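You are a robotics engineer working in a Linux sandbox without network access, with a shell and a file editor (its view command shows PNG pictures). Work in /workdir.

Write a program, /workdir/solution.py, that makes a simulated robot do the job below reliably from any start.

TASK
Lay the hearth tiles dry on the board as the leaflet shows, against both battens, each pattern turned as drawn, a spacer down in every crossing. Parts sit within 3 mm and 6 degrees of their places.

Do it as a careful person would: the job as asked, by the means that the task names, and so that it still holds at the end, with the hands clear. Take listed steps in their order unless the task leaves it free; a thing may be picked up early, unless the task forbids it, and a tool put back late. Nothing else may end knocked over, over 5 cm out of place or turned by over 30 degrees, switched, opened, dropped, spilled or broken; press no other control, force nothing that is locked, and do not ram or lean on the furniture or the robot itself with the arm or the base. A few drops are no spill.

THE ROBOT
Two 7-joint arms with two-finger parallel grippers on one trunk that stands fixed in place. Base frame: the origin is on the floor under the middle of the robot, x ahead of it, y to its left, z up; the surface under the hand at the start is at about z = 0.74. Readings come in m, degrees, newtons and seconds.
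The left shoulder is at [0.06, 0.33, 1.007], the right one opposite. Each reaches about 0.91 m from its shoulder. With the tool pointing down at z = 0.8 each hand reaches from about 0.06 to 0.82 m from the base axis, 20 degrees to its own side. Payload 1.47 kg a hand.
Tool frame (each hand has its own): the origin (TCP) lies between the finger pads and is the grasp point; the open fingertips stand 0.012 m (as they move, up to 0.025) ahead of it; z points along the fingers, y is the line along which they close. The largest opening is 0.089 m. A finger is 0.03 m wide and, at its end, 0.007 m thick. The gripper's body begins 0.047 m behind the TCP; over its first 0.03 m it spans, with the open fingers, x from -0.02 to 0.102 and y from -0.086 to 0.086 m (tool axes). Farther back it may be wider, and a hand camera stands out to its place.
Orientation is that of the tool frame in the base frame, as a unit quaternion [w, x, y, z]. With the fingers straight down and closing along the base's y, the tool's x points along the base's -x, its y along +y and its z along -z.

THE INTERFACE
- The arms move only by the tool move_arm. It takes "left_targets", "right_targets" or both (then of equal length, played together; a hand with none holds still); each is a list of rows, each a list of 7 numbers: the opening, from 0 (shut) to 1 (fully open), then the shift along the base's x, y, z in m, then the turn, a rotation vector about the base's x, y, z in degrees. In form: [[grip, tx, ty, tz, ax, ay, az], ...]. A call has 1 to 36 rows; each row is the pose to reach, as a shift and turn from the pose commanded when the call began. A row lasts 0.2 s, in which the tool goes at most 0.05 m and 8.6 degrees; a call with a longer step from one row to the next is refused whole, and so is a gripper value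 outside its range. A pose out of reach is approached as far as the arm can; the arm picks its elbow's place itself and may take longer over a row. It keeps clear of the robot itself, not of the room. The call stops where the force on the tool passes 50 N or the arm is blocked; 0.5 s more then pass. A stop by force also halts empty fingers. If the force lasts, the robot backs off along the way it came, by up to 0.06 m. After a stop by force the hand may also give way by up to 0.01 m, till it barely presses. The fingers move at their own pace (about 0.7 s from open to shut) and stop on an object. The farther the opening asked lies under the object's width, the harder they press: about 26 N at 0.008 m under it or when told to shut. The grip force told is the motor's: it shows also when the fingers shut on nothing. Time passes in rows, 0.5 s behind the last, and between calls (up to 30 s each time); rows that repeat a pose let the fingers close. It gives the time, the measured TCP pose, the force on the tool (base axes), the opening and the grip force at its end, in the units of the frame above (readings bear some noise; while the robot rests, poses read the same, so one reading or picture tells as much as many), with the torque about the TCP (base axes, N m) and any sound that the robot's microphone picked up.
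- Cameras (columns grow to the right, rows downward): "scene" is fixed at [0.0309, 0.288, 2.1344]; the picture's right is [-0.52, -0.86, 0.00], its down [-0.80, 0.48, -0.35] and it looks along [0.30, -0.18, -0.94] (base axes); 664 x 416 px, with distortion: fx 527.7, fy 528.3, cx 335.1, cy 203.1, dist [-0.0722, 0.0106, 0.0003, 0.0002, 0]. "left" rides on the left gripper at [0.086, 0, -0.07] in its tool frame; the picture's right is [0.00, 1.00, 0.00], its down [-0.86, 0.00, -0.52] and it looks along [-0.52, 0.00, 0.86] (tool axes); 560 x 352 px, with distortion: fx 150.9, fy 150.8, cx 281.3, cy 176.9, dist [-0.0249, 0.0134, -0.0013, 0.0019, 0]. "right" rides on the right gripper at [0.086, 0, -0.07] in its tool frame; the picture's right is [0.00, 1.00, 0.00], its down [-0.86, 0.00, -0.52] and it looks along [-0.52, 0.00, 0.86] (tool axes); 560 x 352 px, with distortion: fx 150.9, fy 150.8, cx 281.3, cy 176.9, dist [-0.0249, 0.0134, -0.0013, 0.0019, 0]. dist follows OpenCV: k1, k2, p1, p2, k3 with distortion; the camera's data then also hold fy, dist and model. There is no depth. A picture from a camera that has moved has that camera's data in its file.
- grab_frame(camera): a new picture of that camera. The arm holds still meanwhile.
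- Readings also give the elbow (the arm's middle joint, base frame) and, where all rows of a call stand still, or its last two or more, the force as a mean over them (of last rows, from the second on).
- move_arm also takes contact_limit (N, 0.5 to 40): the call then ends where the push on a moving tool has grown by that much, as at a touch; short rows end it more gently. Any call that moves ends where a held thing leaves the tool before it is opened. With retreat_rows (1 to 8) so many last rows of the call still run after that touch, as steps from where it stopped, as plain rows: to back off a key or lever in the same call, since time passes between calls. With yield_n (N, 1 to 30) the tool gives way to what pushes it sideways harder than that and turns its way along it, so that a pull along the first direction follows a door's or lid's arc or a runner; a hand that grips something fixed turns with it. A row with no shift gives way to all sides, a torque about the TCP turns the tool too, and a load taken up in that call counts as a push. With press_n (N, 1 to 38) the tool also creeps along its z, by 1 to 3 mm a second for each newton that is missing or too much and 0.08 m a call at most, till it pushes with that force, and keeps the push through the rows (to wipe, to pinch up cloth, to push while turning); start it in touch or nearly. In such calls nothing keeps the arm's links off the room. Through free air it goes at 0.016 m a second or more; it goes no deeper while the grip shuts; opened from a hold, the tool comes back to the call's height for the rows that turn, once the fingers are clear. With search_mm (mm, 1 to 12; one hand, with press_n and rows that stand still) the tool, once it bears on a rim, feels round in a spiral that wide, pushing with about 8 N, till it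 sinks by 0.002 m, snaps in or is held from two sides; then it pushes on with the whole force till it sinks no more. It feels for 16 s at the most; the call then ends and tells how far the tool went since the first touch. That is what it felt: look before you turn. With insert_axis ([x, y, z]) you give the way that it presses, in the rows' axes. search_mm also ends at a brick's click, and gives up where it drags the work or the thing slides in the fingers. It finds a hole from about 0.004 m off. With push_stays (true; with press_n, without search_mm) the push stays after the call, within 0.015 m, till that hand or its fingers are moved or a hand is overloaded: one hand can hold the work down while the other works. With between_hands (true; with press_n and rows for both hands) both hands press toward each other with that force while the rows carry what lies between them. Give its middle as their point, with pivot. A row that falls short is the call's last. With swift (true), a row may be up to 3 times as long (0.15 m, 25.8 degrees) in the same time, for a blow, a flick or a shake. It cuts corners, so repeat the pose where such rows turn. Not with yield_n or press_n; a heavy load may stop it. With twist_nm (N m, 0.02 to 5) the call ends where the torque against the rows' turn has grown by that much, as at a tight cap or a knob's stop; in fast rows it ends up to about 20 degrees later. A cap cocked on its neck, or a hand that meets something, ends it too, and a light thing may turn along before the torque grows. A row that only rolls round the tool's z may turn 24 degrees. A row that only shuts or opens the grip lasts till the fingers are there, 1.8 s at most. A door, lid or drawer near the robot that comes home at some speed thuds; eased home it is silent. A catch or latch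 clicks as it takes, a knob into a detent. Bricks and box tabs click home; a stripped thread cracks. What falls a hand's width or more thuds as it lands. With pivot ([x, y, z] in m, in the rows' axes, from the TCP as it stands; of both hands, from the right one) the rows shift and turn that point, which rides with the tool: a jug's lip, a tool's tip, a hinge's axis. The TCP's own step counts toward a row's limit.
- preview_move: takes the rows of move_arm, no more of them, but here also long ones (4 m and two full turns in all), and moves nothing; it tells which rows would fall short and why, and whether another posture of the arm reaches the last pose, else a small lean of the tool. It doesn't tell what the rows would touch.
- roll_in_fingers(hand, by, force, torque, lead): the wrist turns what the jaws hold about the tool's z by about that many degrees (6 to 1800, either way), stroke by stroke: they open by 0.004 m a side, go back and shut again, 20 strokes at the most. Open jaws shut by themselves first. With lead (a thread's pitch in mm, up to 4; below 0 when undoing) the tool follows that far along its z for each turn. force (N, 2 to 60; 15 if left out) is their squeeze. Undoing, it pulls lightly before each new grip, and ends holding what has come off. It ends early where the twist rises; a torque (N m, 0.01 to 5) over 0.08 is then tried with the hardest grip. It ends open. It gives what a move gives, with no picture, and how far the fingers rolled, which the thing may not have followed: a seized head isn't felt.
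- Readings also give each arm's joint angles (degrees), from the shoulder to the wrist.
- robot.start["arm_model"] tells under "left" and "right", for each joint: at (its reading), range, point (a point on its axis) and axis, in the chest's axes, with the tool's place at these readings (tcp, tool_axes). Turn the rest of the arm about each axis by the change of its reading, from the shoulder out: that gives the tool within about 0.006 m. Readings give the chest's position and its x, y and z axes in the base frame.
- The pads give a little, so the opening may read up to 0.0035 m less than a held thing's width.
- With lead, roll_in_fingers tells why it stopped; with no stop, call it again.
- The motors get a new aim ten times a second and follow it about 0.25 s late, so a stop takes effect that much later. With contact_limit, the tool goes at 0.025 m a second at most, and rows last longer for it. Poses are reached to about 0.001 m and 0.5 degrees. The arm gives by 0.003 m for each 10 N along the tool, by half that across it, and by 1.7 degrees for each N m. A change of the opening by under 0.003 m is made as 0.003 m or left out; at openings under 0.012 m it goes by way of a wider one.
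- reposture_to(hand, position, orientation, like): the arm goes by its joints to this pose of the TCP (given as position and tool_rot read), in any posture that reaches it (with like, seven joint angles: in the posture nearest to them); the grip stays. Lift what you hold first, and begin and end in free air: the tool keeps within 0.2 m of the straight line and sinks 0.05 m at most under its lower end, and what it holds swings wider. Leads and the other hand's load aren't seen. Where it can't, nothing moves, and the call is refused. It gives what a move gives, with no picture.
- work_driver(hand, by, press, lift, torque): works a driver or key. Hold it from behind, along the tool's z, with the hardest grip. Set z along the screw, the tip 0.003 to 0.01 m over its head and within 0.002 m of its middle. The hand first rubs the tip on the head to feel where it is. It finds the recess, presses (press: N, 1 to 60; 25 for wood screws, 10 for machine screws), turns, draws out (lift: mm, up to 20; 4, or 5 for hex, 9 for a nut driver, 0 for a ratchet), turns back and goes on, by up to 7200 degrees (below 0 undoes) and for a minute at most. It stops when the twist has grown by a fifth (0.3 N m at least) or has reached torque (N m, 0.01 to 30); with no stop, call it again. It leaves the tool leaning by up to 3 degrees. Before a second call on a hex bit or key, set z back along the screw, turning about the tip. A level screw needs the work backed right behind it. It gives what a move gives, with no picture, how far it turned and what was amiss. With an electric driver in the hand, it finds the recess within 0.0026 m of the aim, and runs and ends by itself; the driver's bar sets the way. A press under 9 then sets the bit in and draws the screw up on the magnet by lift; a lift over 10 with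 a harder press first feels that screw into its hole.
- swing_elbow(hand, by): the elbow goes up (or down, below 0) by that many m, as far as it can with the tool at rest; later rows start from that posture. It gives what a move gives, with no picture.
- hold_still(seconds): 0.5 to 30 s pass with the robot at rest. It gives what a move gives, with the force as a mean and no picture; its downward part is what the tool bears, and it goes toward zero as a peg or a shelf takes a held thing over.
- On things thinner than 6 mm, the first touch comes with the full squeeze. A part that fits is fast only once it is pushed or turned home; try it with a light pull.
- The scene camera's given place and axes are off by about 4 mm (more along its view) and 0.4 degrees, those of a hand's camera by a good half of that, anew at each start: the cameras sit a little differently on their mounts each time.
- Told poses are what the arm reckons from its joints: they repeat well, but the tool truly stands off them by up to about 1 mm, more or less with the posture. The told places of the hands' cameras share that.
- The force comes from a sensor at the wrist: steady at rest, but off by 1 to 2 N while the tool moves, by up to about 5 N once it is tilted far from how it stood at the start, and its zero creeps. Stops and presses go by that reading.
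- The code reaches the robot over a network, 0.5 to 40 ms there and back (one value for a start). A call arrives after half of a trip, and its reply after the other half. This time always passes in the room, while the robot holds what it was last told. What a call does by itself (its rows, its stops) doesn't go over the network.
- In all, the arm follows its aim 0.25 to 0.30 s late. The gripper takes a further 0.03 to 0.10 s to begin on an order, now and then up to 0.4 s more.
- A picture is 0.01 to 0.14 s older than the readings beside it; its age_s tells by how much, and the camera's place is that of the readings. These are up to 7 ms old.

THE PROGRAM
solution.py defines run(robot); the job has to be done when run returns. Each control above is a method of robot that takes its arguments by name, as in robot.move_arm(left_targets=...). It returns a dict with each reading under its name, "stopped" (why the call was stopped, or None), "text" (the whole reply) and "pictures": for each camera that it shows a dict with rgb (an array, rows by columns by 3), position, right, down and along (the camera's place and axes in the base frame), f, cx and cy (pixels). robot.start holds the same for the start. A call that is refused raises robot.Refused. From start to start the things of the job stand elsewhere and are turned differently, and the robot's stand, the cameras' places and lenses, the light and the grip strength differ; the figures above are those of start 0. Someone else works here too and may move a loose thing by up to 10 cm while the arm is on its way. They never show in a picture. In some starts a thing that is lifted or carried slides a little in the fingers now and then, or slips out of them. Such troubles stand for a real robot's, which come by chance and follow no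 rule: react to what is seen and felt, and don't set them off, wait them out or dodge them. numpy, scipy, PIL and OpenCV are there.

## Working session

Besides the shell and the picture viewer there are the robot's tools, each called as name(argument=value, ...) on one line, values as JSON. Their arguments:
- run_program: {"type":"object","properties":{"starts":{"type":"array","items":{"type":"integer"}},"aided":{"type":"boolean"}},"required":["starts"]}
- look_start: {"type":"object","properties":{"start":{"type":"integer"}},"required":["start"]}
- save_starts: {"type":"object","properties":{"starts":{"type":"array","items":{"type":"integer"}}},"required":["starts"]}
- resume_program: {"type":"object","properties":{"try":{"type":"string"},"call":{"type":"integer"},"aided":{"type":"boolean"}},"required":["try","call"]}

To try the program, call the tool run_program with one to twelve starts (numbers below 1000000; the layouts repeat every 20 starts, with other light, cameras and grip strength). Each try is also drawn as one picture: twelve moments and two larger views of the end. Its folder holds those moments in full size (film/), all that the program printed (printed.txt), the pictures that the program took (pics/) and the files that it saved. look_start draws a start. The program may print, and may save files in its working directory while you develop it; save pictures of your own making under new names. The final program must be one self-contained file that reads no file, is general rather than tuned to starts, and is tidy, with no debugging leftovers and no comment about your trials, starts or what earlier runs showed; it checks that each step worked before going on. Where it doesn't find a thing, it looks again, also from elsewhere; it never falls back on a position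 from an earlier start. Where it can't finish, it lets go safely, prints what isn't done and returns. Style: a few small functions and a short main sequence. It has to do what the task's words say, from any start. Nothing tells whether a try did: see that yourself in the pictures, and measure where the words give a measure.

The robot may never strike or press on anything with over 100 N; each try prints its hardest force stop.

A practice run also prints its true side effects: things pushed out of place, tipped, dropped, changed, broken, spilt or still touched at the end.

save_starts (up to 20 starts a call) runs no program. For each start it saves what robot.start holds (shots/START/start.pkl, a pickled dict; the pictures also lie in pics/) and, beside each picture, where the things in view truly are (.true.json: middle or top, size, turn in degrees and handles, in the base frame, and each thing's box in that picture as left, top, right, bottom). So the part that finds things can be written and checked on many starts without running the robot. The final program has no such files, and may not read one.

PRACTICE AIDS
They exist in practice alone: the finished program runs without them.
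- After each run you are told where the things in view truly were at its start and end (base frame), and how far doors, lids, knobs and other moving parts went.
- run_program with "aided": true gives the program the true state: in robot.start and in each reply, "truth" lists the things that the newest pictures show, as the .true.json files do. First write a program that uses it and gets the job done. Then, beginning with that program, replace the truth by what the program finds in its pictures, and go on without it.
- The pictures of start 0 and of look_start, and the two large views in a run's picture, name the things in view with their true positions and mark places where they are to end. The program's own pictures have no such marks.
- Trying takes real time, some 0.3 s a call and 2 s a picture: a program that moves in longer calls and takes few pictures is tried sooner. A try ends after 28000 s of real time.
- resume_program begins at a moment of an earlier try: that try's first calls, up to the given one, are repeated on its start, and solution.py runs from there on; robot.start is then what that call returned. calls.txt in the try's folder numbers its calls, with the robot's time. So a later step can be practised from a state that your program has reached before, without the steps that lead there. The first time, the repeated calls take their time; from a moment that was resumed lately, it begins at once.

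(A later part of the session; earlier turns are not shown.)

```bash
cd /workdir && cat src/a_head.py && cat src/b_vision.py
```

```text
"""Lay the hearth tiles, spacers and border strips on the layout board.

Lengths are in mm and angles in degrees. A pose is (x, y, yaw). The board's frame has its
origin in the inner corner of the battens, x along the long batten and y toward it.
"""
from collections import Counter, namedtuple

import cv2
import numpy as np
from scipy import ndimage, optimize
from scipy.spatial.transform import Rotation

TABLE, SLAB, BATTEN = 740.0, 752.0, 760.0
BOARD_MIDDLE, BOARD_HALF = np.array([108.0, -94.0]), np.array([130.0, 116.0])

# shade is the weight of brightness in matching a kind, worst the misfit that still counts as one.
Kind = namedtuple('Kind', 'half height symmetry shade worst')
KINDS = {
    'corner': Kind((26, 26), 11, 360, 0.2, 0.2),
    'red': Kind((26, 26), 11, 90, 0.2, 0.15),
    'star': Kind((26, 26), 11, 90, 0.5, 0.4),
    'blue': Kind((26, 26), 11, 360, 0.2, 0.15),
    'strip': Kind((53.5, 9), 11, 180, 0.1, 0.2),
    'spacer': Kind((11, 11), 26, 90, 0.5, 0.25),
}
KNOB = (6, 6)

# Log colour ratios (red/green, green/blue) and log brightness, less those of the table's wood.
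RED, BLACK, BLUE = (0.52, 0.0, -0.3), (-0.15, -0.29, -0.8), (-0.49, -0.62, -0.2)
BEIGE, GREEN, DARK_GREEN = (-0.055, 0.0, 0.4), (-0.83, 0.45, -0.1), (-0.83, 0.45, -0.75)
GREY, PINE = (-0.15, -0.2, 0.17), (0.065, 0.105)
WOOD_OVER_WHITE = (0.145, 0.245, -0.5)  # the table's wood against the gripper's white body


class Trouble(Exception):
    """A step did not work as planned."""


# ---------------------------------------------------------------- plane geometry

def heading(angle):
    return np.array([np.cos(np.radians(angle)), np.sin(np.radians(angle))])


def wrap(angle, period=360):
    return (angle + period / 2) % period - period / 2


def turned(points, angle):
    c, s = heading(angle)
    return np.asarray(points, float) @ np.array([[c, s], [-s, c]])


def to_world(pose, points):
    return turned(points, pose[2]) + pose[:2]


def to_local(pose, points):
    return turned(np.asarray(points, float) - pose[:2], -pose[2])


def compose(frame, pose):
    return np.r_[to_world(frame, pose[:2]), frame[2] + pose[2]]


def relative(frame, pose):
    return np.r_[to_local(frame, pose[:2]), wrap(pose[2] - frame[2])]


def at_height(points, z):
    return np.concatenate([points, np.broadcast_to(z, points.shape[:-1])[..., None]], -1)


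def mesh(xs, ys):
    return np.stack(np.meshgrid(xs, ys, indexing='ij'), -1).astype(float)


# ---------------------------------------------------------------- pictures

class View:
    """A hand camera's picture; mount is the camera's shift and turn from its told place."""

    def __init__(self, picture, mount, rise=0.0):
        self.picture, self.rise = picture, rise
        self.rgb = picture['rgb'].astype('f4')
        self.focal = np.array([picture['f'], picture.get('fy', picture['f'])])
        self.centre = np.array([picture['cx'], picture['cy']])
        logs = np.log(cv2.GaussianBlur(self.rgb, (0, 0), 0.6) + 6)
        tones = np.dstack([-np.diff(logs), logs.mean(2)])
        wood = np.median(tones[305:345, 200:360], (0, 1)) + WOOD_OVER_WHITE
        alike = np.linalg.norm((tones - wood)[..., :2], axis=-1) < 0.1
        self.tones = tones - (np.median(tones[alike], 0) if alike.any() else wood.astype('f4'))
        self.remount(mount)

    def remount(self, mount):
        told = np.array([self.picture[name] for name in ('right', 'down', 'along')], float)
        self.eye = 1000 * np.array(self.picture['position']) - (0, 0, self.rise) + mount[:3] @ told
        self.axes = Rotation.from_rotvec(mount[3:], degrees=True).as_matrix() @ told

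    def pixels(self, points):
        """Where points show, and whether they do so clear of the gripper."""
        ray = (points - self.eye) @ self.axes.T
        x, y = np.moveaxis(ray[..., :2] / np.maximum(ray[..., 2:], 1), -1, 0)
        k1, k2, p1, p2, k3 = self.picture['dist']
        r2 = np.minimum(x * x + y * y, 6)
        bulge = 1 + r2 * (k1 + r2 * (k2 + r2 * k3))
        bent = np.stack([x * bulge + 2 * p1 * x * y + p2 * (r2 + 2 * x * x),
                         y * bulge + 2 * p2 * x * y + p1 * (r2 + 2 * y * y)], -1) * self.focal
        uv, size = bent + self.centre, np.array(self.rgb.shape[1::-1])
        clear = bent[..., 1] < 9 + 0.8 * np.maximum(0, abs(bent[..., 0]) - 85)
        return uv.clip(0, size), clear & ((uv > 1) & (uv < size - 2)).all(-1) & (r2 < 6)

    def sample(self, image, points):
        uv, seen = self.pixels(points)
        return cv2.remap(image, uv.astype('f4'), None, cv2.INTER_LINEAR), seen

    def on_plane(self, uv, z):
        """The points at height z that these pixels show."""
        flat = cv2.undistortPointsIter(((uv - self.centre) / self.focal)[:, None], np.eye(3),
                                       np.array(self.picture['dist'], float), None, None,
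                                       (cv2.TERM_CRITERIA_COUNT, 20, 0))[:, 0]
        ray = at_height(flat, 1.0) @ self.axes
        return self.eye[:2] + ray[:, :2] * ((z - self.eye[2]) / ray[:, 2])[:, None]


class Plan:
    """What some views show at height z, as seen from straight above."""

    def __init__(self, views, low, high, z, step=2.0):
        self.step = step
        self.xy = mesh(np.arange(low[0], high[0], step), np.arange(low[1], high[1], step))
        points = at_height(self.xy, z)
        total, weights = 0, 0
        for view in views:
            tones, seen = view.sample(view.tones, points)
            weight = seen * (200 / np.linalg.norm(points - view.eye, axis=-1)) ** 12
            total, weights = total + tones * weight[..., None], weights + weight
        self.seen = weights > 0
        self.tones = (total / np.maximum(weights, 1e-30)[..., None]).astype('f4')

    def misfit(self, tones, mask, shade):
        """For each place, 1 less its correlation with a drawing; shade weighs the brightness."""
        def correlate(image, kernel):
            return cv2.filter2D(image, -1, kernel.astype('f4'), borderType=cv2.BORDER_CONSTANT)
        scale = np.array([1, 1, shade], 'f4')
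        image, tones = self.tones * scale, tones * scale * mask[..., None]
        tones[mask, 2] -= tones[mask, 2].mean()
        power = correlate((image ** 2).sum(2), mask) - correlate(image[..., 2], mask) ** 2 / mask.sum()
        shared = sum(correlate(image[..., i], tones[..., i]) for i in range(3))
        own = (tones ** 2).sum()
        return 1 - shared / np.sqrt(own * np.maximum(power, 0.4 * own))

    def matches(self, draw, radius, yaws, shade, worst):
        """(misfit, pose) of the places where draw(points) fits, best first."""
        span = np.arange(-(radius // self.step), radius // self.step + 1) * self.step
        misfits = np.array([self.misfit(*draw(turned(mesh(span, span), -yaw)), shade) for yaw in yaws])
        best = misfits.min(0)
        peaks = (best == ndimage.minimum_filter(best, 9)) & (best < worst)
        found = [(best[i, j], np.r_[self.xy[i, j], yaws[misfits[:, i, j].argmin()]])
                 for i, j in np.argwhere(peaks)]
        return sorted(found, key=lambda match: match[0])


def outside(half, points):
    """How far points lie outside a centred rectangle; below 0 within."""
    over = abs(points) - half
    return np.linalg.norm(np.maximum(over, 0), axis=-1) + np.minimum(over.max(-1), 0)


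def draw_part(kind, points):
    """A part's tones at points of its own frame, and the mask of it with a rim of table."""
    x, y = np.moveaxis(points, -1, 0)
    radius, ring = np.hypot(x, y), np.hypot(x - 26, y)
    ray = abs(wrap(np.degrees(np.arctan2(y, x)), 45))
    layers = {
        'corner': [(True, RED), (y > x, BLACK), (abs(y - x) < 2.8, BEIGE)],
        'red': [(True, RED)],
        'star': [(True, BEIGE), (radius < 22 / (1 + ray / 15.6), BLACK)],
        'blue': [(True, BLUE), (ring < 23, BEIGE), (ring < 13.5, RED), (ring < 5.5, BEIGE)],
        'strip': [(True, BLACK)],
        'spacer': [(True, DARK_GREEN), (outside(KNOB, points) <= 0, GREEN)],
    }[kind]
    gap = radius - 10.5 if kind == 'spacer' else outside(KINDS[kind].half, points)
    tones = np.zeros(x.shape + (3,))
    for region, tone in layers:
        tones[region & (gap <= 0)] = tone
    return tones, gap < 7


def foreign(tones):
    """Whether tones are neither the table's wood nor the battens' pine."""
    chroma = tones[..., :2]
    return (np.linalg.norm(chroma, axis=-1) > 0.14) & (np.linalg.norm(chroma - PINE, axis=-1) > 0.14)


def board_marks(tones):
    """Tones reduced to what shows the board, bare or tiled: the battens' pine, and all that is no wood."""
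    pine = (tones[..., :2] @ PINE / np.dot(PINE, PINE)).clip(0, 1) * ~foreign(tones)
    return np.dstack([0.4 * pine, 0 * pine, foreign(tones)]).astype('f4')


def draw_board(points):
    """The board's marks at points about its middle, and the mask of it with a rim of table."""
    gap = outside(BOARD_HALF, points)
    x, y = np.moveaxis(points + BOARD_MIDDLE, -1, 0)
    slab = (gap <= 0) & (x > 0) & (y < 0)
    return np.dstack([0.4 * (gap <= 0) * ~slab, 0 * gap, slab]), gap < 14


# ---------------------------------------------------------------- edges

Trace = namedtuple('Trace', 'outline uv weights seen')


def edge(start, end, z, pitch):
    """Rows (x, y, z, normal x, normal y) along an edge; the normal points to its right."""
    start, end = np.array(start, float), np.array(end, float)
    length = np.linalg.norm(end - start)
    count = max(1, round(length / pitch))
    points = start + np.outer((np.arange(count) + 0.5) / count, end - start)
    return np.c_[at_height(points, z), np.tile(turned((end - start) / length, -90), (count, 1))]


def box_outline(half, pose, base, top, eye):
    """A box's outline as seen from eye: the foot of a side that faces it, else that side's top."""
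    rows = []
    for quarter in range(4):
        out, across = half[quarter % 2], half[1 - quarter % 2]
        ends = turned([(out, 1 - across), (out, across - 1)], 90 * quarter)
        facing = to_local(pose, eye[:2]) @ heading(90 * quarter) > out
        rows.append(edge(*ends, base if facing else top, min(across / 1.5, 7)))
    return np.vstack(rows)


def board_outline():
    (left, near), (right, far) = BOARD_MIDDLE - BOARD_HALF, BOARD_MIDDLE + BOARD_HALF
    return np.vstack([edge((3, near), (right - 3, near), SLAB, 8),
                      edge((right, near + 3), (right, -3), SLAB, 8),
                      edge((right - 3, far), (left + 3, far), BATTEN, 8),
                      edge((left, far - 3), (left, near + 3), BATTEN, 8)])


def edge_profiles(view, outline, pose, span):
    """The strength of the picture's edges across each row of an outline, at the offsets in span."""
    points, normals = to_world(pose, outline[:, :2]), turned(outline[:, 3:], pose[2])
    grid = (points[:, None, None] + normals[:, None, None] * span[:, None, None]
            + turned(normals, 90)[:, None, None] * np.linspace(-2.5, 2.5, 5)[:, None])
    grid = at_height(grid, outline[:, 2, None, None]).reshape(len(outline), -1, 3)
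    colours, seen = view.sample(view.rgb, grid)
    colours = colours.reshape(len(outline), len(span), -1, 3).mean(2)
    slope = ndimage.gaussian_filter1d(colours, 0.5 / (span[1] - span[0]), axis=1, order=1)
    return np.linalg.norm(slope, axis=-1), seen.all(1)


def lever(outline):
    """How far each row of an outline moves across itself for each unit of (x, y, yaw)."""
    arm = turned(outline[:, :2], 90) * np.pi / 180
    return np.c_[outline[:, 3:], (arm * outline[:, 3:]).sum(1)]


def snap(view, outline, pose, shift, turn):
    """The pose within that shift and turn at which an outline lies on the strongest edges."""
    arms = lever(outline)
    reach = shift + turn * abs(arms[:, 2]).max() + 1
    span = np.arange(-reach, reach, 0.25)
    strength, seen = edge_profiles(view, outline, pose, span)
    strength = np.sqrt(strength)
    shifts = np.linspace(-shift, shift, 2 * int(shift / 0.5) + 1)
    tries = np.stack(np.meshgrid(shifts, shifts, np.linspace(-turn, turn, 21)), -1).reshape(-1, 3)
    score = -1e-3 * np.linalg.norm(tries, axis=1)
    for arm, row in zip(arms[seen], strength[seen]):
        score += np.interp(tries @ arm, span, row)
    return compose(pose, tries[score.argmax()])


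def trace(view, outline, pose, reach):
    """The pixel of the edge within reach of each row of an outline; its weight is 0 if none."""
    span = np.arange(-reach, reach + 0.1, 0.15)
    strength, seen = edge_profiles(view, outline, pose, span)
    peak = (strength * np.exp(-(span / reach) ** 2)).argmax(1).clip(2, len(span) - 3)
    window = peak[:, None] + np.arange(-2, 3)
    curve = np.polyfit(span[:5] - span[2], np.take_along_axis(strength, window, 1).T, 2)
    vertex = -curve[1] / np.minimum(2 * curve[0], -1e-6)
    found = seen & (abs(vertex) < 0.6) & (curve[2] > 0.25)
    offset = np.where(found, span[peak] + vertex, 0)[:, None]
    points = at_height(to_world(pose, outline[:, :2] + outline[:, 3:] * offset), outline[:, 2])
    uv = view.pixels(points)[0]
    aside = view.pixels(points + at_height(turned(outline[:, 3:], pose[2]), 0.0))[0]
    return Trace(outline, uv, found * np.minimum(np.linalg.norm(aside - uv, axis=1), 1.0), seen)


def gaps(view, traced, pose, swell=0.0):
    """How far the traced edges lie off the outline at this pose, weighted."""
    rows = traced.outline
    points = to_local(pose, view.on_plane(traced.uv, rows[:, 2]))
    return (((points - rows[:, :2]) * rows[:, 3:]).sum(1) - swell) * traced.weights


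def support(traced, errors):
    """The share of an outline's visible rows that have an edge where they should."""
    return ((traced.weights > 0) & (abs(errors) < 0.5)).sum() / max(traced.seen.sum(), 8)


def fit(view, outline, pose, shift, turn):
    """The pose near this one at which an outline shows, and its support."""
    pose = snap(view, outline, pose, shift, turn)
    traced = trace(view, outline, pose, 2.4)
    best = optimize.least_squares(
        lambda d: np.r_[gaps(view, traced, pose + d[:3], d[3]), d * [0.1, 0.1, 0.1, 1.0]],
        np.zeros(4), loss='soft_l1', f_scale=0.2)
    return pose + best.x[:3], support(traced, best.fun[:-4])


def calibrate(views, board):
    """The camera's mount and the board's pose that its views agree on, and the least support."""
    def errors(guess):
        for view in views:
            view.remount(guess[:6])
        return [gaps(view, traced, guess[6:]) for view, traced in zip(views, traces)]

    guess = np.r_[np.zeros(6), board]
    for reach in (12, 6, 3, 2.4):
        traces = [trace(view, BOARD_OUTLINE, guess[6:], reach) for view in views]
        guess = optimize.least_squares(
            lambda g: np.concatenate(errors(g) + [g[:3] / 20, g[3:6] / 2]),
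            guess, loss='cauchy', f_scale=reach / 8).x
    return guess[:6], guess[6:], min(map(support, traces, errors(guess)))


BOARD_OUTLINE = board_outline()
```

```bash
cd /workdir && cat src/c_hand.py && cat src/z_debug.py && cat build.sh && cat vw.py
```

```text
# ---------------------------------------------------------------- hands
# A stance is the TCP's (x, y, z, yaw, lean). At yaw 0 the camera is on the robot's side of the
# fingers, which close along y; a lean swings the fingertips away from the camera.

CAMERA = np.array([86.0, 0.0, -70.0])
HULL = np.array([(x, y, z) for xs, half, z in (((-15, 15), 45, 25), ((-20, 102), 86, -47), ((-45, 120), 86, -130))
                 for x in np.linspace(*xs, 3) for y in (-half, 0, half)])
PAD, KNUCKLE = 6.45, 13.0  # a finger's thickness at its tip, and from 8 mm above that
CRUISE = 820.0


def tool_axes(stance):
    (c, s), (u, v) = heading(stance[3]), heading(stance[4])
    return np.array([[-c * u, -s, c * v], [-s * u, c, s * v], [-v, 0, -u]])


def tip_length(opening):
    return np.interp(opening, (0, 12, 52, 62, 89), (25, 25.5, 23.3, 21.2, 13))


def tips_at(xy, z, yaw, lean, opening):
    """The stance that has the fingertips at xy and their lowest corner at height z."""
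    ahead, down = heading(lean)[::-1] * tip_length(opening)
    corner = 12 * abs(np.sin(np.radians(lean)))
    return np.r_[xy - ahead * heading(yaw), z + down + corner, yaw, lean]


def raised(stance, by):
    return stance + (0, 0, by, 0, 0)


class Hand:
    def __init__(self, robot, name):
        self.robot, self.name, self.side = robot, name, 1 if name == 'left' else -1
        self.shoulder = np.array([60.0, 330.0 * self.side, 1007.0])
        self.home = np.array([330.0, 420.0 * self.side, 990.0, 60.0 * self.side, 0.0])
        self.mount, self.rise, self.asked = np.zeros(6), 0.0, 89.0
        self.read(robot.start, 1)

    def read(self, reply, trust):
        """Take in a reply, and draw the aim that share of the way toward the measured pose."""
        w, x, y, z = reply[self.name + '_tool_rot']
        turn = Rotation.from_quat([x, y, z, w])
        self.position = 1000 * np.array(reply[self.name + '_position']) - (0, 0, self.rise)
        self.opening = 1000 * reply[self.name + '_opening']
        if trust == 1:
            self.aim, self.turn = self.position, turn
        self.aim = self.aim + trust * (self.position - self.aim)
        self.turn = Rotation.from_rotvec(trust * (turn * self.turn.inv()).as_rotvec()) * self.turn

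    @property
    def stance(self):
        axes = self.turn.as_matrix()
        yaw = np.degrees(np.arctan2(-axes[0, 1], axes[1, 1]))
        return np.r_[self.aim, yaw, np.degrees(np.arcsin(-axes[2, 0]))]

    def bearing(self, point):
        return np.degrees(np.arctan2(point[1] - self.shoulder[1], point[0] - self.shoulder[0]))

    def wrist(self, stance):
        """The wrist's angle; it cannot pass through 0."""
        return self.side * (stance[3] - self.bearing(stance)) % 360

    def strain(self, stance):
        """A cost that grows toward the limits of the arm."""
        hub = stance[:3] - 247 * tool_axes(stance)[:, 2] - self.shoulder
        far, near = np.linalg.norm(hub), np.linalg.norm(hub[:2])
        return (np.interp(far, (650, 705, 720), (0, 3, 100)) + np.interp(near, (130, 160, 260), (100, 4, 0))
                + np.interp(abs(self.wrist(stance) - 180), (150, 163, 170), (0, 1, 100))
                + abs(stance[4]) / 5 + max(0, -self.side * stance[1] - 30) / 40)

    def path(self, stances, step):
        """Stances at most a row apart that lead through these."""
        rows = [self.stance]
        for goal in stances:
            last, goal = rows[-1], np.array(goal, float)
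            goal[3] = (last[3] + self.side * (self.wrist(goal) - self.wrist(last))
                       + self.bearing(goal) - self.bearing(last))
            count = max(np.linalg.norm((goal - last)[:3]) / step, np.linalg.norm((goal - last)[3:]) / 8)
            rows += [*np.linspace(last, goal, int(count) + 2)[1:], goal]
        return rows[1:]

    def run_rows(self, rows, **options):
        """Play one call's stances; False if it was stopped."""
        turns = Rotation.from_matrix([tool_axes(row) for row in rows]) * self.turn.inv()
        targets = np.c_[np.full(len(rows), self.asked / 89), (np.array(rows)[:, :3] - self.aim) / 1000,
                        turns.as_rotvec(degrees=True)]
        reply = self.robot.move_arm(**{self.name + '_targets': targets.tolist()}, **options)
        self.aim, self.turn = rows[-1][:3], turns[-1] * self.turn
        self.read(reply, 0.3)
        arrived = not reply['stopped'] and np.linalg.norm(self.position - rows[-1][:3]) < 3
        if not arrived:
            self.read(reply, 1)
        return arrived

    def feel(self, *stances, step=40, opening=None, **options):
        """Move through these stances; False if something stopped the hand on the way."""
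        if opening is not None:
            self.asked = opening
        rows = self.path(stances, step)
        while rows:
            count = 36 if np.ptp([row[3] for row in [self.stance] + rows[:36]]) < 160 else 20
            if not self.run_rows(rows[:count], **options):
                return False
            rows = rows[count:]
        return True

    def move(self, *stances, **options):
        if not self.feel(*stances, **options):
            raise Trouble(f'the {self.name} hand did not get through')

    def set_fingers(self, opening):
        self.asked = opening
        reply = self.robot.move_arm(**{self.name + '_targets': [[opening / 89] + [0] * 6] * 3})
        self.read(reply, 0)

    def unfold(self):
        """Take up the posture that leaves the wrist its whole range."""
        x, y, z, w = Rotation.from_matrix(tool_axes(self.home)).as_quat()
        self.read(self.robot.reposture_to(hand=self.name, position=(self.home[:3] / 1000).tolist(),
                                          orientation=[w, x, y, z], like=[30, -20, -20, 125, -10, 75, -115]), 1)

    def view(self):
        return View(self.robot.grab_frame(camera=self.name)['pictures'][self.name], self.mount, self.rise)


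np.set_printoptions(precision=2, suppress=True, linewidth=200)
COUNT = [0]
def log(*a):
    print(f'[{COUNT[0]}]', *[f'{x:.2f}' if isinstance(x, (float, np.floating)) else x for x in a], flush=True)
def debug_survey(site, plan, tall, bulk):
    img = np.clip(128 + plan.tones[..., [0, 2, 1]] * [200, 110, -200], 0, 255).astype('u1')
    img[tall] //= 2
    img = np.ascontiguousarray(img)
    for part in site.loose:
        pts = (to_world(part.pose, np.array(KINDS[part.kind].half) * [[1, 1], [1, -1], [-1, -1], [-1, 1]]) - FIELD[0]) / plan.step
        cv2.polylines(img, [pts[:, ::-1].astype('i4')], True, (255, 255, 0))
    cv2.imwrite(f'survey{COUNT[0]}.png', img[::-1, ::-1, ::-1])
    log('survey', site.board, {k: sum(p.kind == k for p in site.loose) for k in KINDS})
def debug_view(hand, label):
    hand.view(); log('  pic', label)
class Spy:
    def __init__(s, robot): s.r = robot; s.start = robot.start; s.Refused = robot.Refused
    def __getattr__(s, name):
        f = getattr(s.r, name)
        def g(**kw):
            COUNT[0] += 1
            r = f(**kw)
            if r.get('stopped') and not kw.get('contact_limit'): log('STOP', r['stopped'])
            if r.get('stopped') and 'changed by as much' not in str(r['stopped']) and kw.get('contact_limit'): log('STOP', r['stopped'])
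            if 'sound' in r['text'] or 'heard' in r['text']: log('SOUND', [l for l in r['text'].split('\n') if 'sound' in l or 'heard' in l])
            return r
        return g
_run = run
def run(robot):
    _run(Spy(robot))
cd /workdir; cat src/a_head.py src/b_vision.py src/c_hand.py src/d_job.py src/z_debug.py > solution.py; python -m pyflakes solution.py 2>/dev/null || python -m py_compile solution.py
import pickle, cv2, numpy as np, sys
def load(s): return pickle.load(open(f'/workdir/shots/{s}/start.pkl','rb'))
def save(n,img): cv2.imwrite(f'/workdir/view/{n}.png',cv2.cvtColor(np.ascontiguousarray(img),cv2.COLOR_RGB2BGR))
import json
def truth(s):
    th={}
    for c in ['scene','left','right']:
        for t in json.load(open(f'/workdir/shots/{s}/pics/000_{c}.true.json'))['things']:
            th[(t['name'],tuple(t['centre']))]=t
    return list(th.values())
import glob, os
def runpics(d):
    out=[]
    for f in sorted(glob.glob(f'{d}/pics/*.png'),key=lambda f:int(os.path.basename(f).split('_')[0])):
        if os.path.basename(f).startswith('000'): continue
        p=json.load(open(f[:-4]+'.json')); p['rgb']=cv2.cvtColor(cv2.imread(f),cv2.COLOR_BGR2RGB); p['file']=f; p['cam']=f[:-4].split('_')[-1]
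        for k in ('position','right','down','along','dist'): p[k]=np.array(p[k],float)
        out.append(p)
    return out
def dataset(s):
    d=[x for x in sorted(glob.glob(f'/workdir/runs/*_start{s}')) if os.path.exists(x+'/log.json')][0]
    L=json.load(open(d+'/log.json')); P=runpics(d)
    for p,(h,l) in zip(P,L['log']): p['label']=l
    return P,L['truth']
def grid(ims,n):
    ims=list(ims)
    while len(ims)%n: ims.append(ims[0]*0)
    return np.vstack([np.hstack(ims[i:i+n]) for i in range(0,len(ims),n)])
```

```bash
cd /workdir && cat src/d_job.py
```

```text
# ---------------------------------------------------------------- the work place

Part = namedtuple('Part', 'kind pose')
LEANS = (0, 6, -6, 12, -12, 20, -20)
FIELD = (180, -560), (900, 620)


def find_parts(plan, kinds, step, leeway=0.0):
    """The parts of these kinds that a plan shows, the surest first."""
    found = []
    for kind in kinds:
        shape = KINDS[kind]
        yaws = np.arange(0, shape.symmetry, step / 2 if kind == 'strip' else step)
        found += [(misfit, Part(kind, pose)) for misfit, pose in plan.matches(
            lambda points: draw_part(kind, points), np.hypot(*shape.half) + 8, yaws, shape.shade, shape.worst + leeway)]
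    parts = []
    for _, part in sorted(found, key=lambda match: match[0]):
        if all(outside(KINDS[other.kind].half, to_local(other.pose, part.pose[:2])) > 8 for other in parts):
            parts.append(part)
    return parts


def large(mask, width):
    """What is left of a mask where it is at least that many cells wide."""
    return cv2.morphologyEx(mask.astype('u1'), cv2.MORPH_OPEN, np.ones((width, width), 'u1')) > 0


class Site:
    """The two hands, and what is known of the table."""

    def __init__(self, robot):
        self.hands = [Hand(robot, 'right'), Hand(robot, 'left')]
        self.hand = self.hands[0]
        self.board, self.room = None, None
        self.loose, self.laid, self.failed, self.blanks = [], [], [], []

    # ---- getting about

    def headroom(self, stance):
        """How far the gripper keeps from the things that stand up or lean back, like the leaflet."""
        if self.room is None:
            return 100.0
        points = stance[:3] + HULL @ tool_axes(stance).T
        points[:, 0] -= 0.45 * (points[:, 2] - TABLE)
        return ndimage.map_coordinates(self.room, ((points[:, :2] - FIELD[0]) / 2).T, order=0, mode='nearest').min()

    def finger_room(self, stance, opening, target):
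        """How far the lowered fingers keep from the board and the loose parts other than target."""
        prints = mesh(np.linspace(-15, 15, 5), np.outer((-1, 1), (opening / 2, opening / 2 + KNUCKLE)).ravel())
        prints = to_world(np.r_[stance[:2] + 23 * tool_axes(stance)[:2, 2], stance[3]], prints)
        room = [outside(KINDS[part.kind].half, to_local(part.pose, prints)).min() + 3 * (part.kind != 'spacer')
                for part in self.loose if part is not target]
        if stance[2] - tip_length(opening) < SLAB:
            room.append(outside(BOARD_HALF, to_local(self.board, prints) - BOARD_MIDDLE).min())
        return min(room, default=100)

    def cost(self, hand, stance):
        setbacks = sum(name == hand.name and np.linalg.norm(old[:3] - stance[:3]) < 40
                       and abs(wrap(old[3] - stance[3])) < 40 for name, old in self.failed)
        return hand.strain(stance) + np.interp(self.headroom(stance), (0, 8, 35), (30, 5, 0)) + 6 * setbacks

    def travel(self, hand, goal, opening=None, height=CRUISE):
        """Rise, cross at that height, drawing back from tall things as needed, and come down to goal."""
        if hand is not self.hand:
            self.travel(self.hand, self.hand.home)
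            self.hand = hand
        start = hand.stance
        ends = [raised(end, max(0, height - end[2])) for end in (start, goal)]

        def route(back):
            lane = max(start[0], goal[0]) - back
            way = [ends[0], *(np.r_[min(end[0], lane), end[1:]] for end in ends), ends[1], goal]
            return [b for a, b in zip([start] + way, way) if abs(b - a).max() > 0.01] or [goal]

        def worst(back):
            return max(self.cost(hand, row) for row in hand.path(route(back), 40)) + back / 60

        way = route(min(range(0, 200, 40), key=worst))
        if start[2] < height - 1 and opening not in (None, hand.asked):
            hand.move(way.pop(0))
        hand.move(*way or [goal], opening=opening)

    def look(self, hand, point, yaw, height=890, lead=0, opening=None):
        """A view from over point, at about that yaw, with the point lead toward the fingers."""
        stances = [np.r_[point + (CAMERA[0] - lead) * heading(yaw + by), height + CAMERA[2], yaw + by, 0]
                   for by in range(-180, 180, 15)]
        self.travel(hand, min(stances, key=lambda s: self.cost(hand, s) + abs(s[3] - yaw) / 45), opening)
        return hand.view()

    # ---- finding things

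    def find_board(self, views):
        plan = Plan(views, *FIELD, SLAB, 4)
        plan.tones = board_marks(plan.tones)
        found = plan.matches(draw_board, 190, np.arange(0, 360, 3), 1, 0.35)
        log('  find_board', [round(float(f[0]), 2) for f in found[:4]])
        if not found:
            raise Trouble('the board is not to be seen')
        middle = found[0][1]
        view = min(views, key=lambda view: np.linalg.norm(view.eye[:2] - middle[:2]))
        self.board = fit(view, BOARD_OUTLINE, compose(middle, np.r_[-BOARD_MIDDLE, 0]), 6, 2.5)[0]

    def survey(self):
        """Sweep the table with both hands for the board, the loose parts and what stands tall."""
        xs = [490] if self.board is None else to_world(self.board, BOARD_MIDDLE)[0] + np.array([-140, 30])
        spots = [(x, y) for y, order in ((330, 1), (70, -1)) for x in xs[::order]]
        views = [self.look(hand, np.array([x, y * hand.side]), 90 * hand.side, 1030)
                 for hand in sorted(self.hands, key=lambda hand: hand is not self.hand) for x, y in spots]
        self.find_board(views)
        plan = Plan(views, *FIELD, TABLE + 11)
        wood = large(plan.seen & (np.linalg.norm(plan.tones[..., :2], axis=-1) < 0.13), 15)
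        middle, size, yaw = cv2.minAreaRect(plan.xy[wood].astype('f4'))
        free = outside(np.array(size) / 2, to_local(np.r_[middle, yaw], plan.xy)) < -4
        free &= outside(BOARD_HALF, to_local(self.board, plan.xy) - BOARD_MIDDLE) > 4
        blobs = ndimage.label(large(free & (plan.tones[..., 1] < -0.1), 5))[0]
        tall = np.maximum.accumulate((blobs > 0) & (np.bincount(blobs.ravel())[blobs] * plan.step ** 2 > 6500))
        self.room = ndimage.distance_transform_edt(~tall) * plan.step
        free &= plan.seen & ~tall
        parts = [part for part in find_parts(plan, KINDS, 10, 0.25)
                 if free[tuple(np.round((part.pose[:2] - FIELD[0]) / plan.step).astype(int))]]
        parts.sort(key=lambda part: sum(np.linalg.norm(part.pose[:2] - spot) < 15 for spot in self.blanks))
        missing = Counter(kind for kind, _ in leaflet()) - Counter(kind for kind, _ in self.laid)
        self.loose = [part for kind in missing for part in [p for p in parts if p.kind == kind][:missing[kind]]]
        bulk = None
        debug_survey(self, plan, tall, bulk)

    def gauge(self, hand):
        """Find the board's height by touch, and the camera's mount from views of the board."""
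        middle = to_world(self.board, BOARD_MIDDLE)
        self.find_board([self.look(hand, middle, 90 * hand.side, 990, 50, 0)])
        middle, bearing = to_world(self.board, BOARD_MIDDLE), hand.bearing(middle)
        near = middle - 45 * heading(bearing)
        above = tips_at(near, SLAB + 12, bearing + 90 * hand.side, 0, 0)
        self.travel(hand, above, 0)
        if hand.feel(raised(above, -24), step=0.8, contact_limit=3):
            raise Trouble('the board is not to be felt')
        rise = hand.position[2] + 12 - above[2]
        hand.rise, hand.aim = hand.rise + rise, hand.aim - (0, 0, rise)
        views = [self.look(hand, middle + turned(offset, bearing), bearing + turn * hand.side, height)
                 for *offset, turn, height in ((-70, -55, 25, 900), (-70, 55, 25, 990), (-20, 70, 115, 900),
                                               (-20, -70, 115, 990), (50, -45, 205, 900), (50, 45, 205, 970))]
        self.find_board(views)
        mount, board, agreed = calibrate(views, self.board)
        log('gauge', hand.name, rise, mount, board, agreed)
        if agreed < 0.75:
            raise Trouble('the views of the board disagree')
        hand.mount, self.board = mount, board

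    def look_at_work(self, hand, point, yaw, lead=0, opening=None, height=890):
        """A view from over a point of the board, which also keeps the board's pose up to date."""
        view = self.look(hand, to_world(self.board, point), yaw, height, lead, opening)
        board, agreed = fit(view, BOARD_OUTLINE, self.board, 3, 0.6)
        log('  board', hand.name, relative(self.board, board), agreed)
        self.board = board
        return view


def measure(view, kind, pose, base, shift, turn):
    """The exact pose of a part that stands on base near that pose, and the support for it."""
    top = base + KINDS[kind].height
    half, foot = (KNOB, top) if kind == 'spacer' else (KINDS[kind].half, base)
    for reach in ((shift, turn), (1.5, 2)):
        pose, agreed = fit(view, box_outline(half, pose, foot, top, view.eye), pose, *reach)
    return pose, agreed


# ---------------------------------------------------------------- taking and putting down

def grip_width(kind):
    return 2 * (KNOB if kind == 'spacer' else KINDS[kind].half)[1]


def grip_stance(kind, pose, base, quarter, lean):
    depth = 15.5 if kind == 'spacer' else 3.5
    return tips_at(pose[:2], base + depth, pose[2] + quarter, lean, grip_width(kind))


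def landing(kind, place, quarter):
    """Where a part is put down: short of its place, with room for the finger on the inner side."""
    if kind == 'spacer':
        return place
    closing = abs(heading(place[2] + quarter + 90)) > 0.5
    return place + np.r_[np.where(closing, 16, 8) * (1, -1), 0]


def transfers(site, hand, part, place):
    """(cost, stance to take it, stance to put it down, pose it lands in) for each way of moving a part."""
    kind, width = part.kind, grip_width(part.kind)
    for quarter in range(0, 360, 180 if kind == 'strip' else 90):
        for lean in LEANS:
            take = grip_stance(kind, part.pose, TABLE, quarter, lean)
            cost = site.cost(hand, take)
            cost += np.interp(site.finger_room(take, width + 10, part), (-5, 1, 4, 12), (40, 10, 2, 0))
            for twist in range(0, 360, KINDS[kind].symmetry):
                lands = landing(kind, place + (0, 0, twist), quarter)
                put = grip_stance(kind, compose(site.board, lands), SLAB + 2.4 * (kind == 'spacer'), quarter, lean)
                effort = np.linalg.norm(put[:2] - take[:2]) / 100 + abs(hand.wrist(put) - hand.wrist(take)) / 180
                yield cost + site.cost(hand, put) + effort, take, put, lands


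def best_transfer(site, hand, part, place):
    return min(transfers(site, hand, part, place), key=lambda way: way[0])


def inspect(site, hand, part, yaw):
    """Look closely at a loose part; gives it as it lies now."""
    kind, shape = part.kind, KINDS[part.kind]
    lead = max(0, shape.half[0] - 26)
    for _ in range(3):
        view = site.look(hand, part.pose[:2], yaw, lead=lead, opening=grip_width(kind) + 10)
        plan = Plan([view], part.pose[:2] - 150, part.pose[:2] + 150, TABLE + shape.height, 1.5)
        seen = min(find_parts(plan, [kind], 7.5), default=None,
                   key=lambda other: np.linalg.norm(other.pose[:2] - part.pose[:2]))
        site.loose = [other for other in site.loose if other is not part]
        if seen is None:
            break
        pose, agreed = measure(view, kind, seen.pose, TABLE, 4, 8)
        log('  inspect', kind, pose, pose - part.pose, agreed)
        moved, part = np.linalg.norm(pose[:2] - part.pose[:2]), Part(kind, pose)
        site.loose.append(part)
        if moved < (4 if kind == 'spacer' else 12) and agreed > 0.5:
            return part
    site.blanks.append(part.pose[:2])
    raise Trouble(f'no {kind} part lies where one was seen')


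def pick(site, kind, place):
    """Pick up the handiest part of a kind; gives the stance and the pose to put it down in."""
    choices = [(best_transfer(site, hand, part, place), hand, part)
               for part in site.loose if part.kind == kind for hand in site.hands]
    if not choices:
        raise Trouble(f'no {kind} part is to be seen')
    way, hand, part = min(choices, key=lambda choice: choice[0][0])
    part = inspect(site, hand, part, way[1][3])
    cost, take, put, lands = best_transfer(site, hand, part, place)
    log('  pick', hand.name, cost, take, put)
    if cost > 60:
        raise Trouble(f'there is no safe way to move the {kind} part')
    width = grip_width(kind)
    site.travel(hand, raised(take, 32), width + 10)
    if not hand.feel(take, step=3, contact_limit=5):
        site.failed.append((hand.name, take))
        raise Trouble(f'the fingers met something beside the {kind} part')
    hand.set_fingers(max(0, width - 10))
    site.loose = [other for other in site.loose if other is not part]
    log('  grip', hand.opening, hand.position - take[:3])
    if not -4 < hand.opening - width < 2.5:
        hand.set_fingers(width + 10)
        raise Trouble(f'the {kind} part is not in the grip')
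    return put, lands


def set_down(site, kind, put):
    """Carry the part in the hand to where it is to land, and let go of it there."""
    hand = site.hand
    site.travel(hand, raised(put, 15), height=put[2] + 22)
    debug_view(hand, 'held')
    touched = not hand.feel(raised(put, -5), step=1, contact_limit=3)
    log('  down', touched, hand.position - put[:3], hand.opening)
    if not touched or hand.position[2] > put[2] + 6:
        raise Trouble(f'the {kind} part did not come down on the board')
    hand.set_fingers(grip_width(kind) + 6)


# ---------------------------------------------------------------- laying

INWARD = np.array([[-1.0, 0.0], [0.0, 1.0]])


def push_stance(site, kind, pose, place, axis, short, flip, lean):
    """The stance in which the shut fingers' back has a part that far short of its place along an axis."""
    half = KINDS[kind].half
    point = pose[:2] - INWARD[1 - axis] * max(0, 18 - half[1 - axis])
    point[axis] = place[axis]
    point -= INWARD[axis] * (half[axis] + PAD + short)
    return tips_at(to_world(site.board, point), SLAB + 5, site.board[2] + 90 * (1 - axis) + flip, lean, 0)


def nudge(site, kind, pose, place):
    """Push a part that lies short of its place home, first toward one batten, then the other."""
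    lead = max(0, KINDS[kind].half[0] - 26)
    for turn in range(8):
        axis = turn % 2
        if turn > 1 and (INWARD @ (place - pose)[:2])[axis] < 0.5:
            continue
        ways = [(hand, flip, lean) for hand in site.hands for flip in (0, 180) for lean in LEANS]
        hand, flip, lean = min(ways, key=lambda way: 3 * (way[0] is not site.hand) + site.cost(
            way[0], push_stance(site, kind, pose, place, axis, 0, *way[1:])))
        yaw = push_stance(site, kind, pose, place, axis, 0, flip, lean)[3]
        view = site.look_at_work(hand, pose[:2], yaw, lead, 0)
        found, agreed = measure(view, kind, compose(site.board, pose), SLAB, 7, 6)
        pose = relative(site.board, found)
        pose[2] = place[2] + wrap(pose[2] - place[2], KINDS[kind].symmetry)
        log('  seen', pose - place, agreed)
        short = (INWARD @ (place - pose)[:2])[axis]
        skew = KINDS[kind].half[1 - axis] * abs(np.sin(np.radians(pose[2] - place[2])))
        start = push_stance(site, kind, pose, place, axis, short + skew + 4, flip, lean)
        end = push_stance(site, kind, pose, place, axis, 0, flip, lean)
        site.travel(hand, raised(start, 16), 0)
        hand.move(start, step=3, contact_limit=5)
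        free = hand.feel(end, step=1.5, contact_limit=4)
        at = to_local(site.board, hand.position[:2]) - to_local(site.board, end[:2])
        hand.move(start, raised(start, 20))
        pose[axis], pose[2] = place[axis], place[2]
        view = site.look_at_work(hand, pose[:2], yaw, lead, 0)
        found, agreed = measure(view, kind, compose(site.board, pose), SLAB, 4, 4)
        pose = relative(site.board, found)
        pose[2] = place[2] + wrap(pose[2] - place[2], KINDS[kind].symmetry)
        log('  PUSH', hand.name, kind, axis, round(wrap(yaw)), lean, free, place[:2], 'finger', at[axis], 'part', pose - place, agreed)
    return pose


def lay_tile(site, kind, place):
    put, lands = pick(site, kind, place)
    set_down(site, kind, put)
    site.laid.append(Part(kind, nudge(site, kind, lands, place)))


def crossing_outline():
    arm = [edge((25, JOINT / 2), (4, JOINT / 2), SLAB + 11, 5), edge((4, -JOINT / 2), (25, -JOINT / 2), SLAB + 11, 5)]
    arm = np.vstack(arm)
    return np.vstack([np.c_[turned(arm[:, :2], a), arm[:, 2], turned(arm[:, 3:], a)] for a in (0, 90, 180, 270)])


def set_spacer(site, kind, place):
    put, lands = pick(site, kind, place)
    hand = site.hand
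    debug_view(hand, 'gripped')
    aimed = compose(site.board, lands)
    view = site.look_at_work(hand, place[:2], put[3], height=900)
    crossing, agreed = fit(view, crossing_outline(), compose(site.board, lands), 2.5, 2)
    log('  crossing', relative(site.board, crossing) - lands, agreed)
    put = put + np.r_[crossing[:2] - aimed[:2], 0, wrap(crossing[2] - aimed[2]), 0]
    for shift in [(0, 0), (0, 0), (1, 0), (-1, 0), (0, 1), (0, -1), (1, 1), (-1, -1), (1, -1), (-1, 1)]:
        aim = put + np.r_[turned(shift, crossing[2]), 0, 0, 0]
        site.travel(hand, raised(aim, 14), height=put[2] + 30)
        debug_view(hand, 'held')
        hand.feel(raised(aim, -4), step=0.8, contact_limit=3)
        log('  insert', shift, hand.position - put[:3])
        if hand.position[2] < put[2] + 2.5:
            hand.set_fingers(22)
            site.laid.append(Part(kind, place))
            return
    raise Trouble('the spacer does not go into its crossing')


# ---------------------------------------------------------------- the job

JOINT = 3.4


def leaflet():
    """The leaflet's parts with their places on the board, in its order."""
    pitch = 52 + JOINT
    rows = [[('corner', 0), ('red', 0), ('red', 0), ('corner', -90)],
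            [('star', 0), ('blue', 0), ('blue', 180), ('star', 0)],
            [('corner', 90), ('red', 0), ('red', 0), ('corner', 180)]]
    for r, row in enumerate(rows):
        for c, (kind, yaw) in enumerate(row):
            yield kind, np.array([26 + pitch * c, -26 - pitch * r, yaw])
        for c in range(1, 4) if r else ():
            yield 'spacer', np.array([pitch * c - JOINT / 2, JOINT / 2 - pitch * r, 0])
    length, width = 2 * np.array(KINDS['strip'].half)
    for c in range(2):
        yield 'strip', np.array([length / 2 + (length + 1.5) * c, JOINT - 3 * pitch - width / 2 - 0.3, 0])


def run(robot):
    site = Site(robot)
    for hand in site.hands:
        hand.unfold()
    site.survey()
    for hand in site.hands[::-1]:
        for attempt in range(3):
            try:
                site.gauge(hand)
                break
            except Trouble as trouble:
                log('TROUBLE', trouble)
    site.survey()
    for kind, place in leaflet():
        log(kind, place)
        for attempt in range(3):
            try:
                (set_spacer if kind == 'spacer' else lay_tile)(site, kind, place)
                break
            except Trouble as trouble:
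                log('TROUBLE', trouble)
                debug_view(site.hand, 'trouble')
                if site.hand.asked < site.hand.opening - 4:
                    return
                site.survey()
    for y in (-50, 50):
        site.look(site.hand, to_world(site.board, BOARD_MIDDLE) + (0, y), 90 * site.hand.side, 930)
    site.travel(site.hand, site.hand.home)
```

```bash
cd /workdir && cat runs/012_start0/printed.txt | head -60; ls runs/012_start0/pics | grep png | tail -50; ls start0/pics
```

```text
[11]   find_board [0.06, 0.14, 0.18, 0.26]
[11] survey [573.84 153.86 270.29] {'corner': 4, 'red': 4, 'star': 2, 'blue': 2, 'strip': 2, 'spacer': 6}
[13]   find_board [0.08, 0.11]
[27]   find_board [0.06, 0.13]
[27] gauge left 0.20 [ 1.97 -1.11  1.99 -0.02 -0.18 -0.1 ] [570.23 154.85 270.38] 0.86
[30]   find_board [0.12, 0.18]
[44]   find_board [0.06, 0.14]
[44] gauge right 0.60 [-0.01 -0.11 -1.01  0.1   0.19 -0.03] [570.78 153.71 270.23] 0.75
[61]   find_board [0.07, 0.13, 0.16, 0.22]
[61] survey [570.71 153.73 270.34] {'corner': 4, 'red': 4, 'star': 2, 'blue': 2, 'strip': 2, 'spacer': 6}
[61] corner [ 26. -26.   0.]
[64]   inspect corner [445.58 251.75 272.18] [-0.42  1.75  2.18] 0.82
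[64]   pick left 1.62 [445.58 251.75 766.8  272.18   0.  ] [528.91 119.48 778.8  270.34   0.  ]
[67]   grip 52.10 [-0.18  0.15  0.5 ]
[69]   pic held
[70]   down True [-0.11 -0.18  1.3 ] 52.10
[74]   board left [-0.28 -0.   -0.09] 1.00
[74]   seen [  0.56 -16.89   0.53] 0.61
[76] TROUBLE the left hand did not get through
[77]   pic trouble
[94]   find_board [0.08, 0.15, 0.16, 0.22]
[94] survey [570.39 153.87 270.41] {'corner': 3, 'red': 4, 'star': 2, 'blue': 2, 'strip': 2, 'spacer': 6}
[97]   inspect corner [522.77 349.92 335.52] [ 0.77 -0.08 -4.48] 0.86
[97]   pick left 2.52 [522.77 349.92 766.8  515.52   0.  ] [528.63 119.57 778.8  450.41   0.  ]
[100]   grip 52.10 [-0.07 -0.02  0.3 ]
[102]   pic held
[103]   down True [ 0.77  0.23 12.1 ] 52.10
[103] TROUBLE the corner part did not come down on the board
[104]   pic trouble
000_left.png
000_right.png
000_scene.png
005_right.png
007_right.png
011_left.png
013_left.png
016_left.png
021_left.png
023_left.png
026_left.png
028_left.png
030_left.png
033_left.png
037_right.png
043_right.png
045_right.png
047_right.png
050_right.png
052_right.png
054_right.png
057_right.png
059_right.png
061_right.png
064_right.png
067_left.png
070_left.png
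072_left.png
074_left.png
078_left.png
084_left.png
090_left.png
094_left.png
096_left.png
099_left.png
101_left.png
103_left.png
107_right.png
109_right.png
111_right.png
113_right.png
117_left.png
123_left.png
125_left.png
000_left.json
000_left.png
000_right.json
000_right.png
000_scene.json
000_scene.png
```

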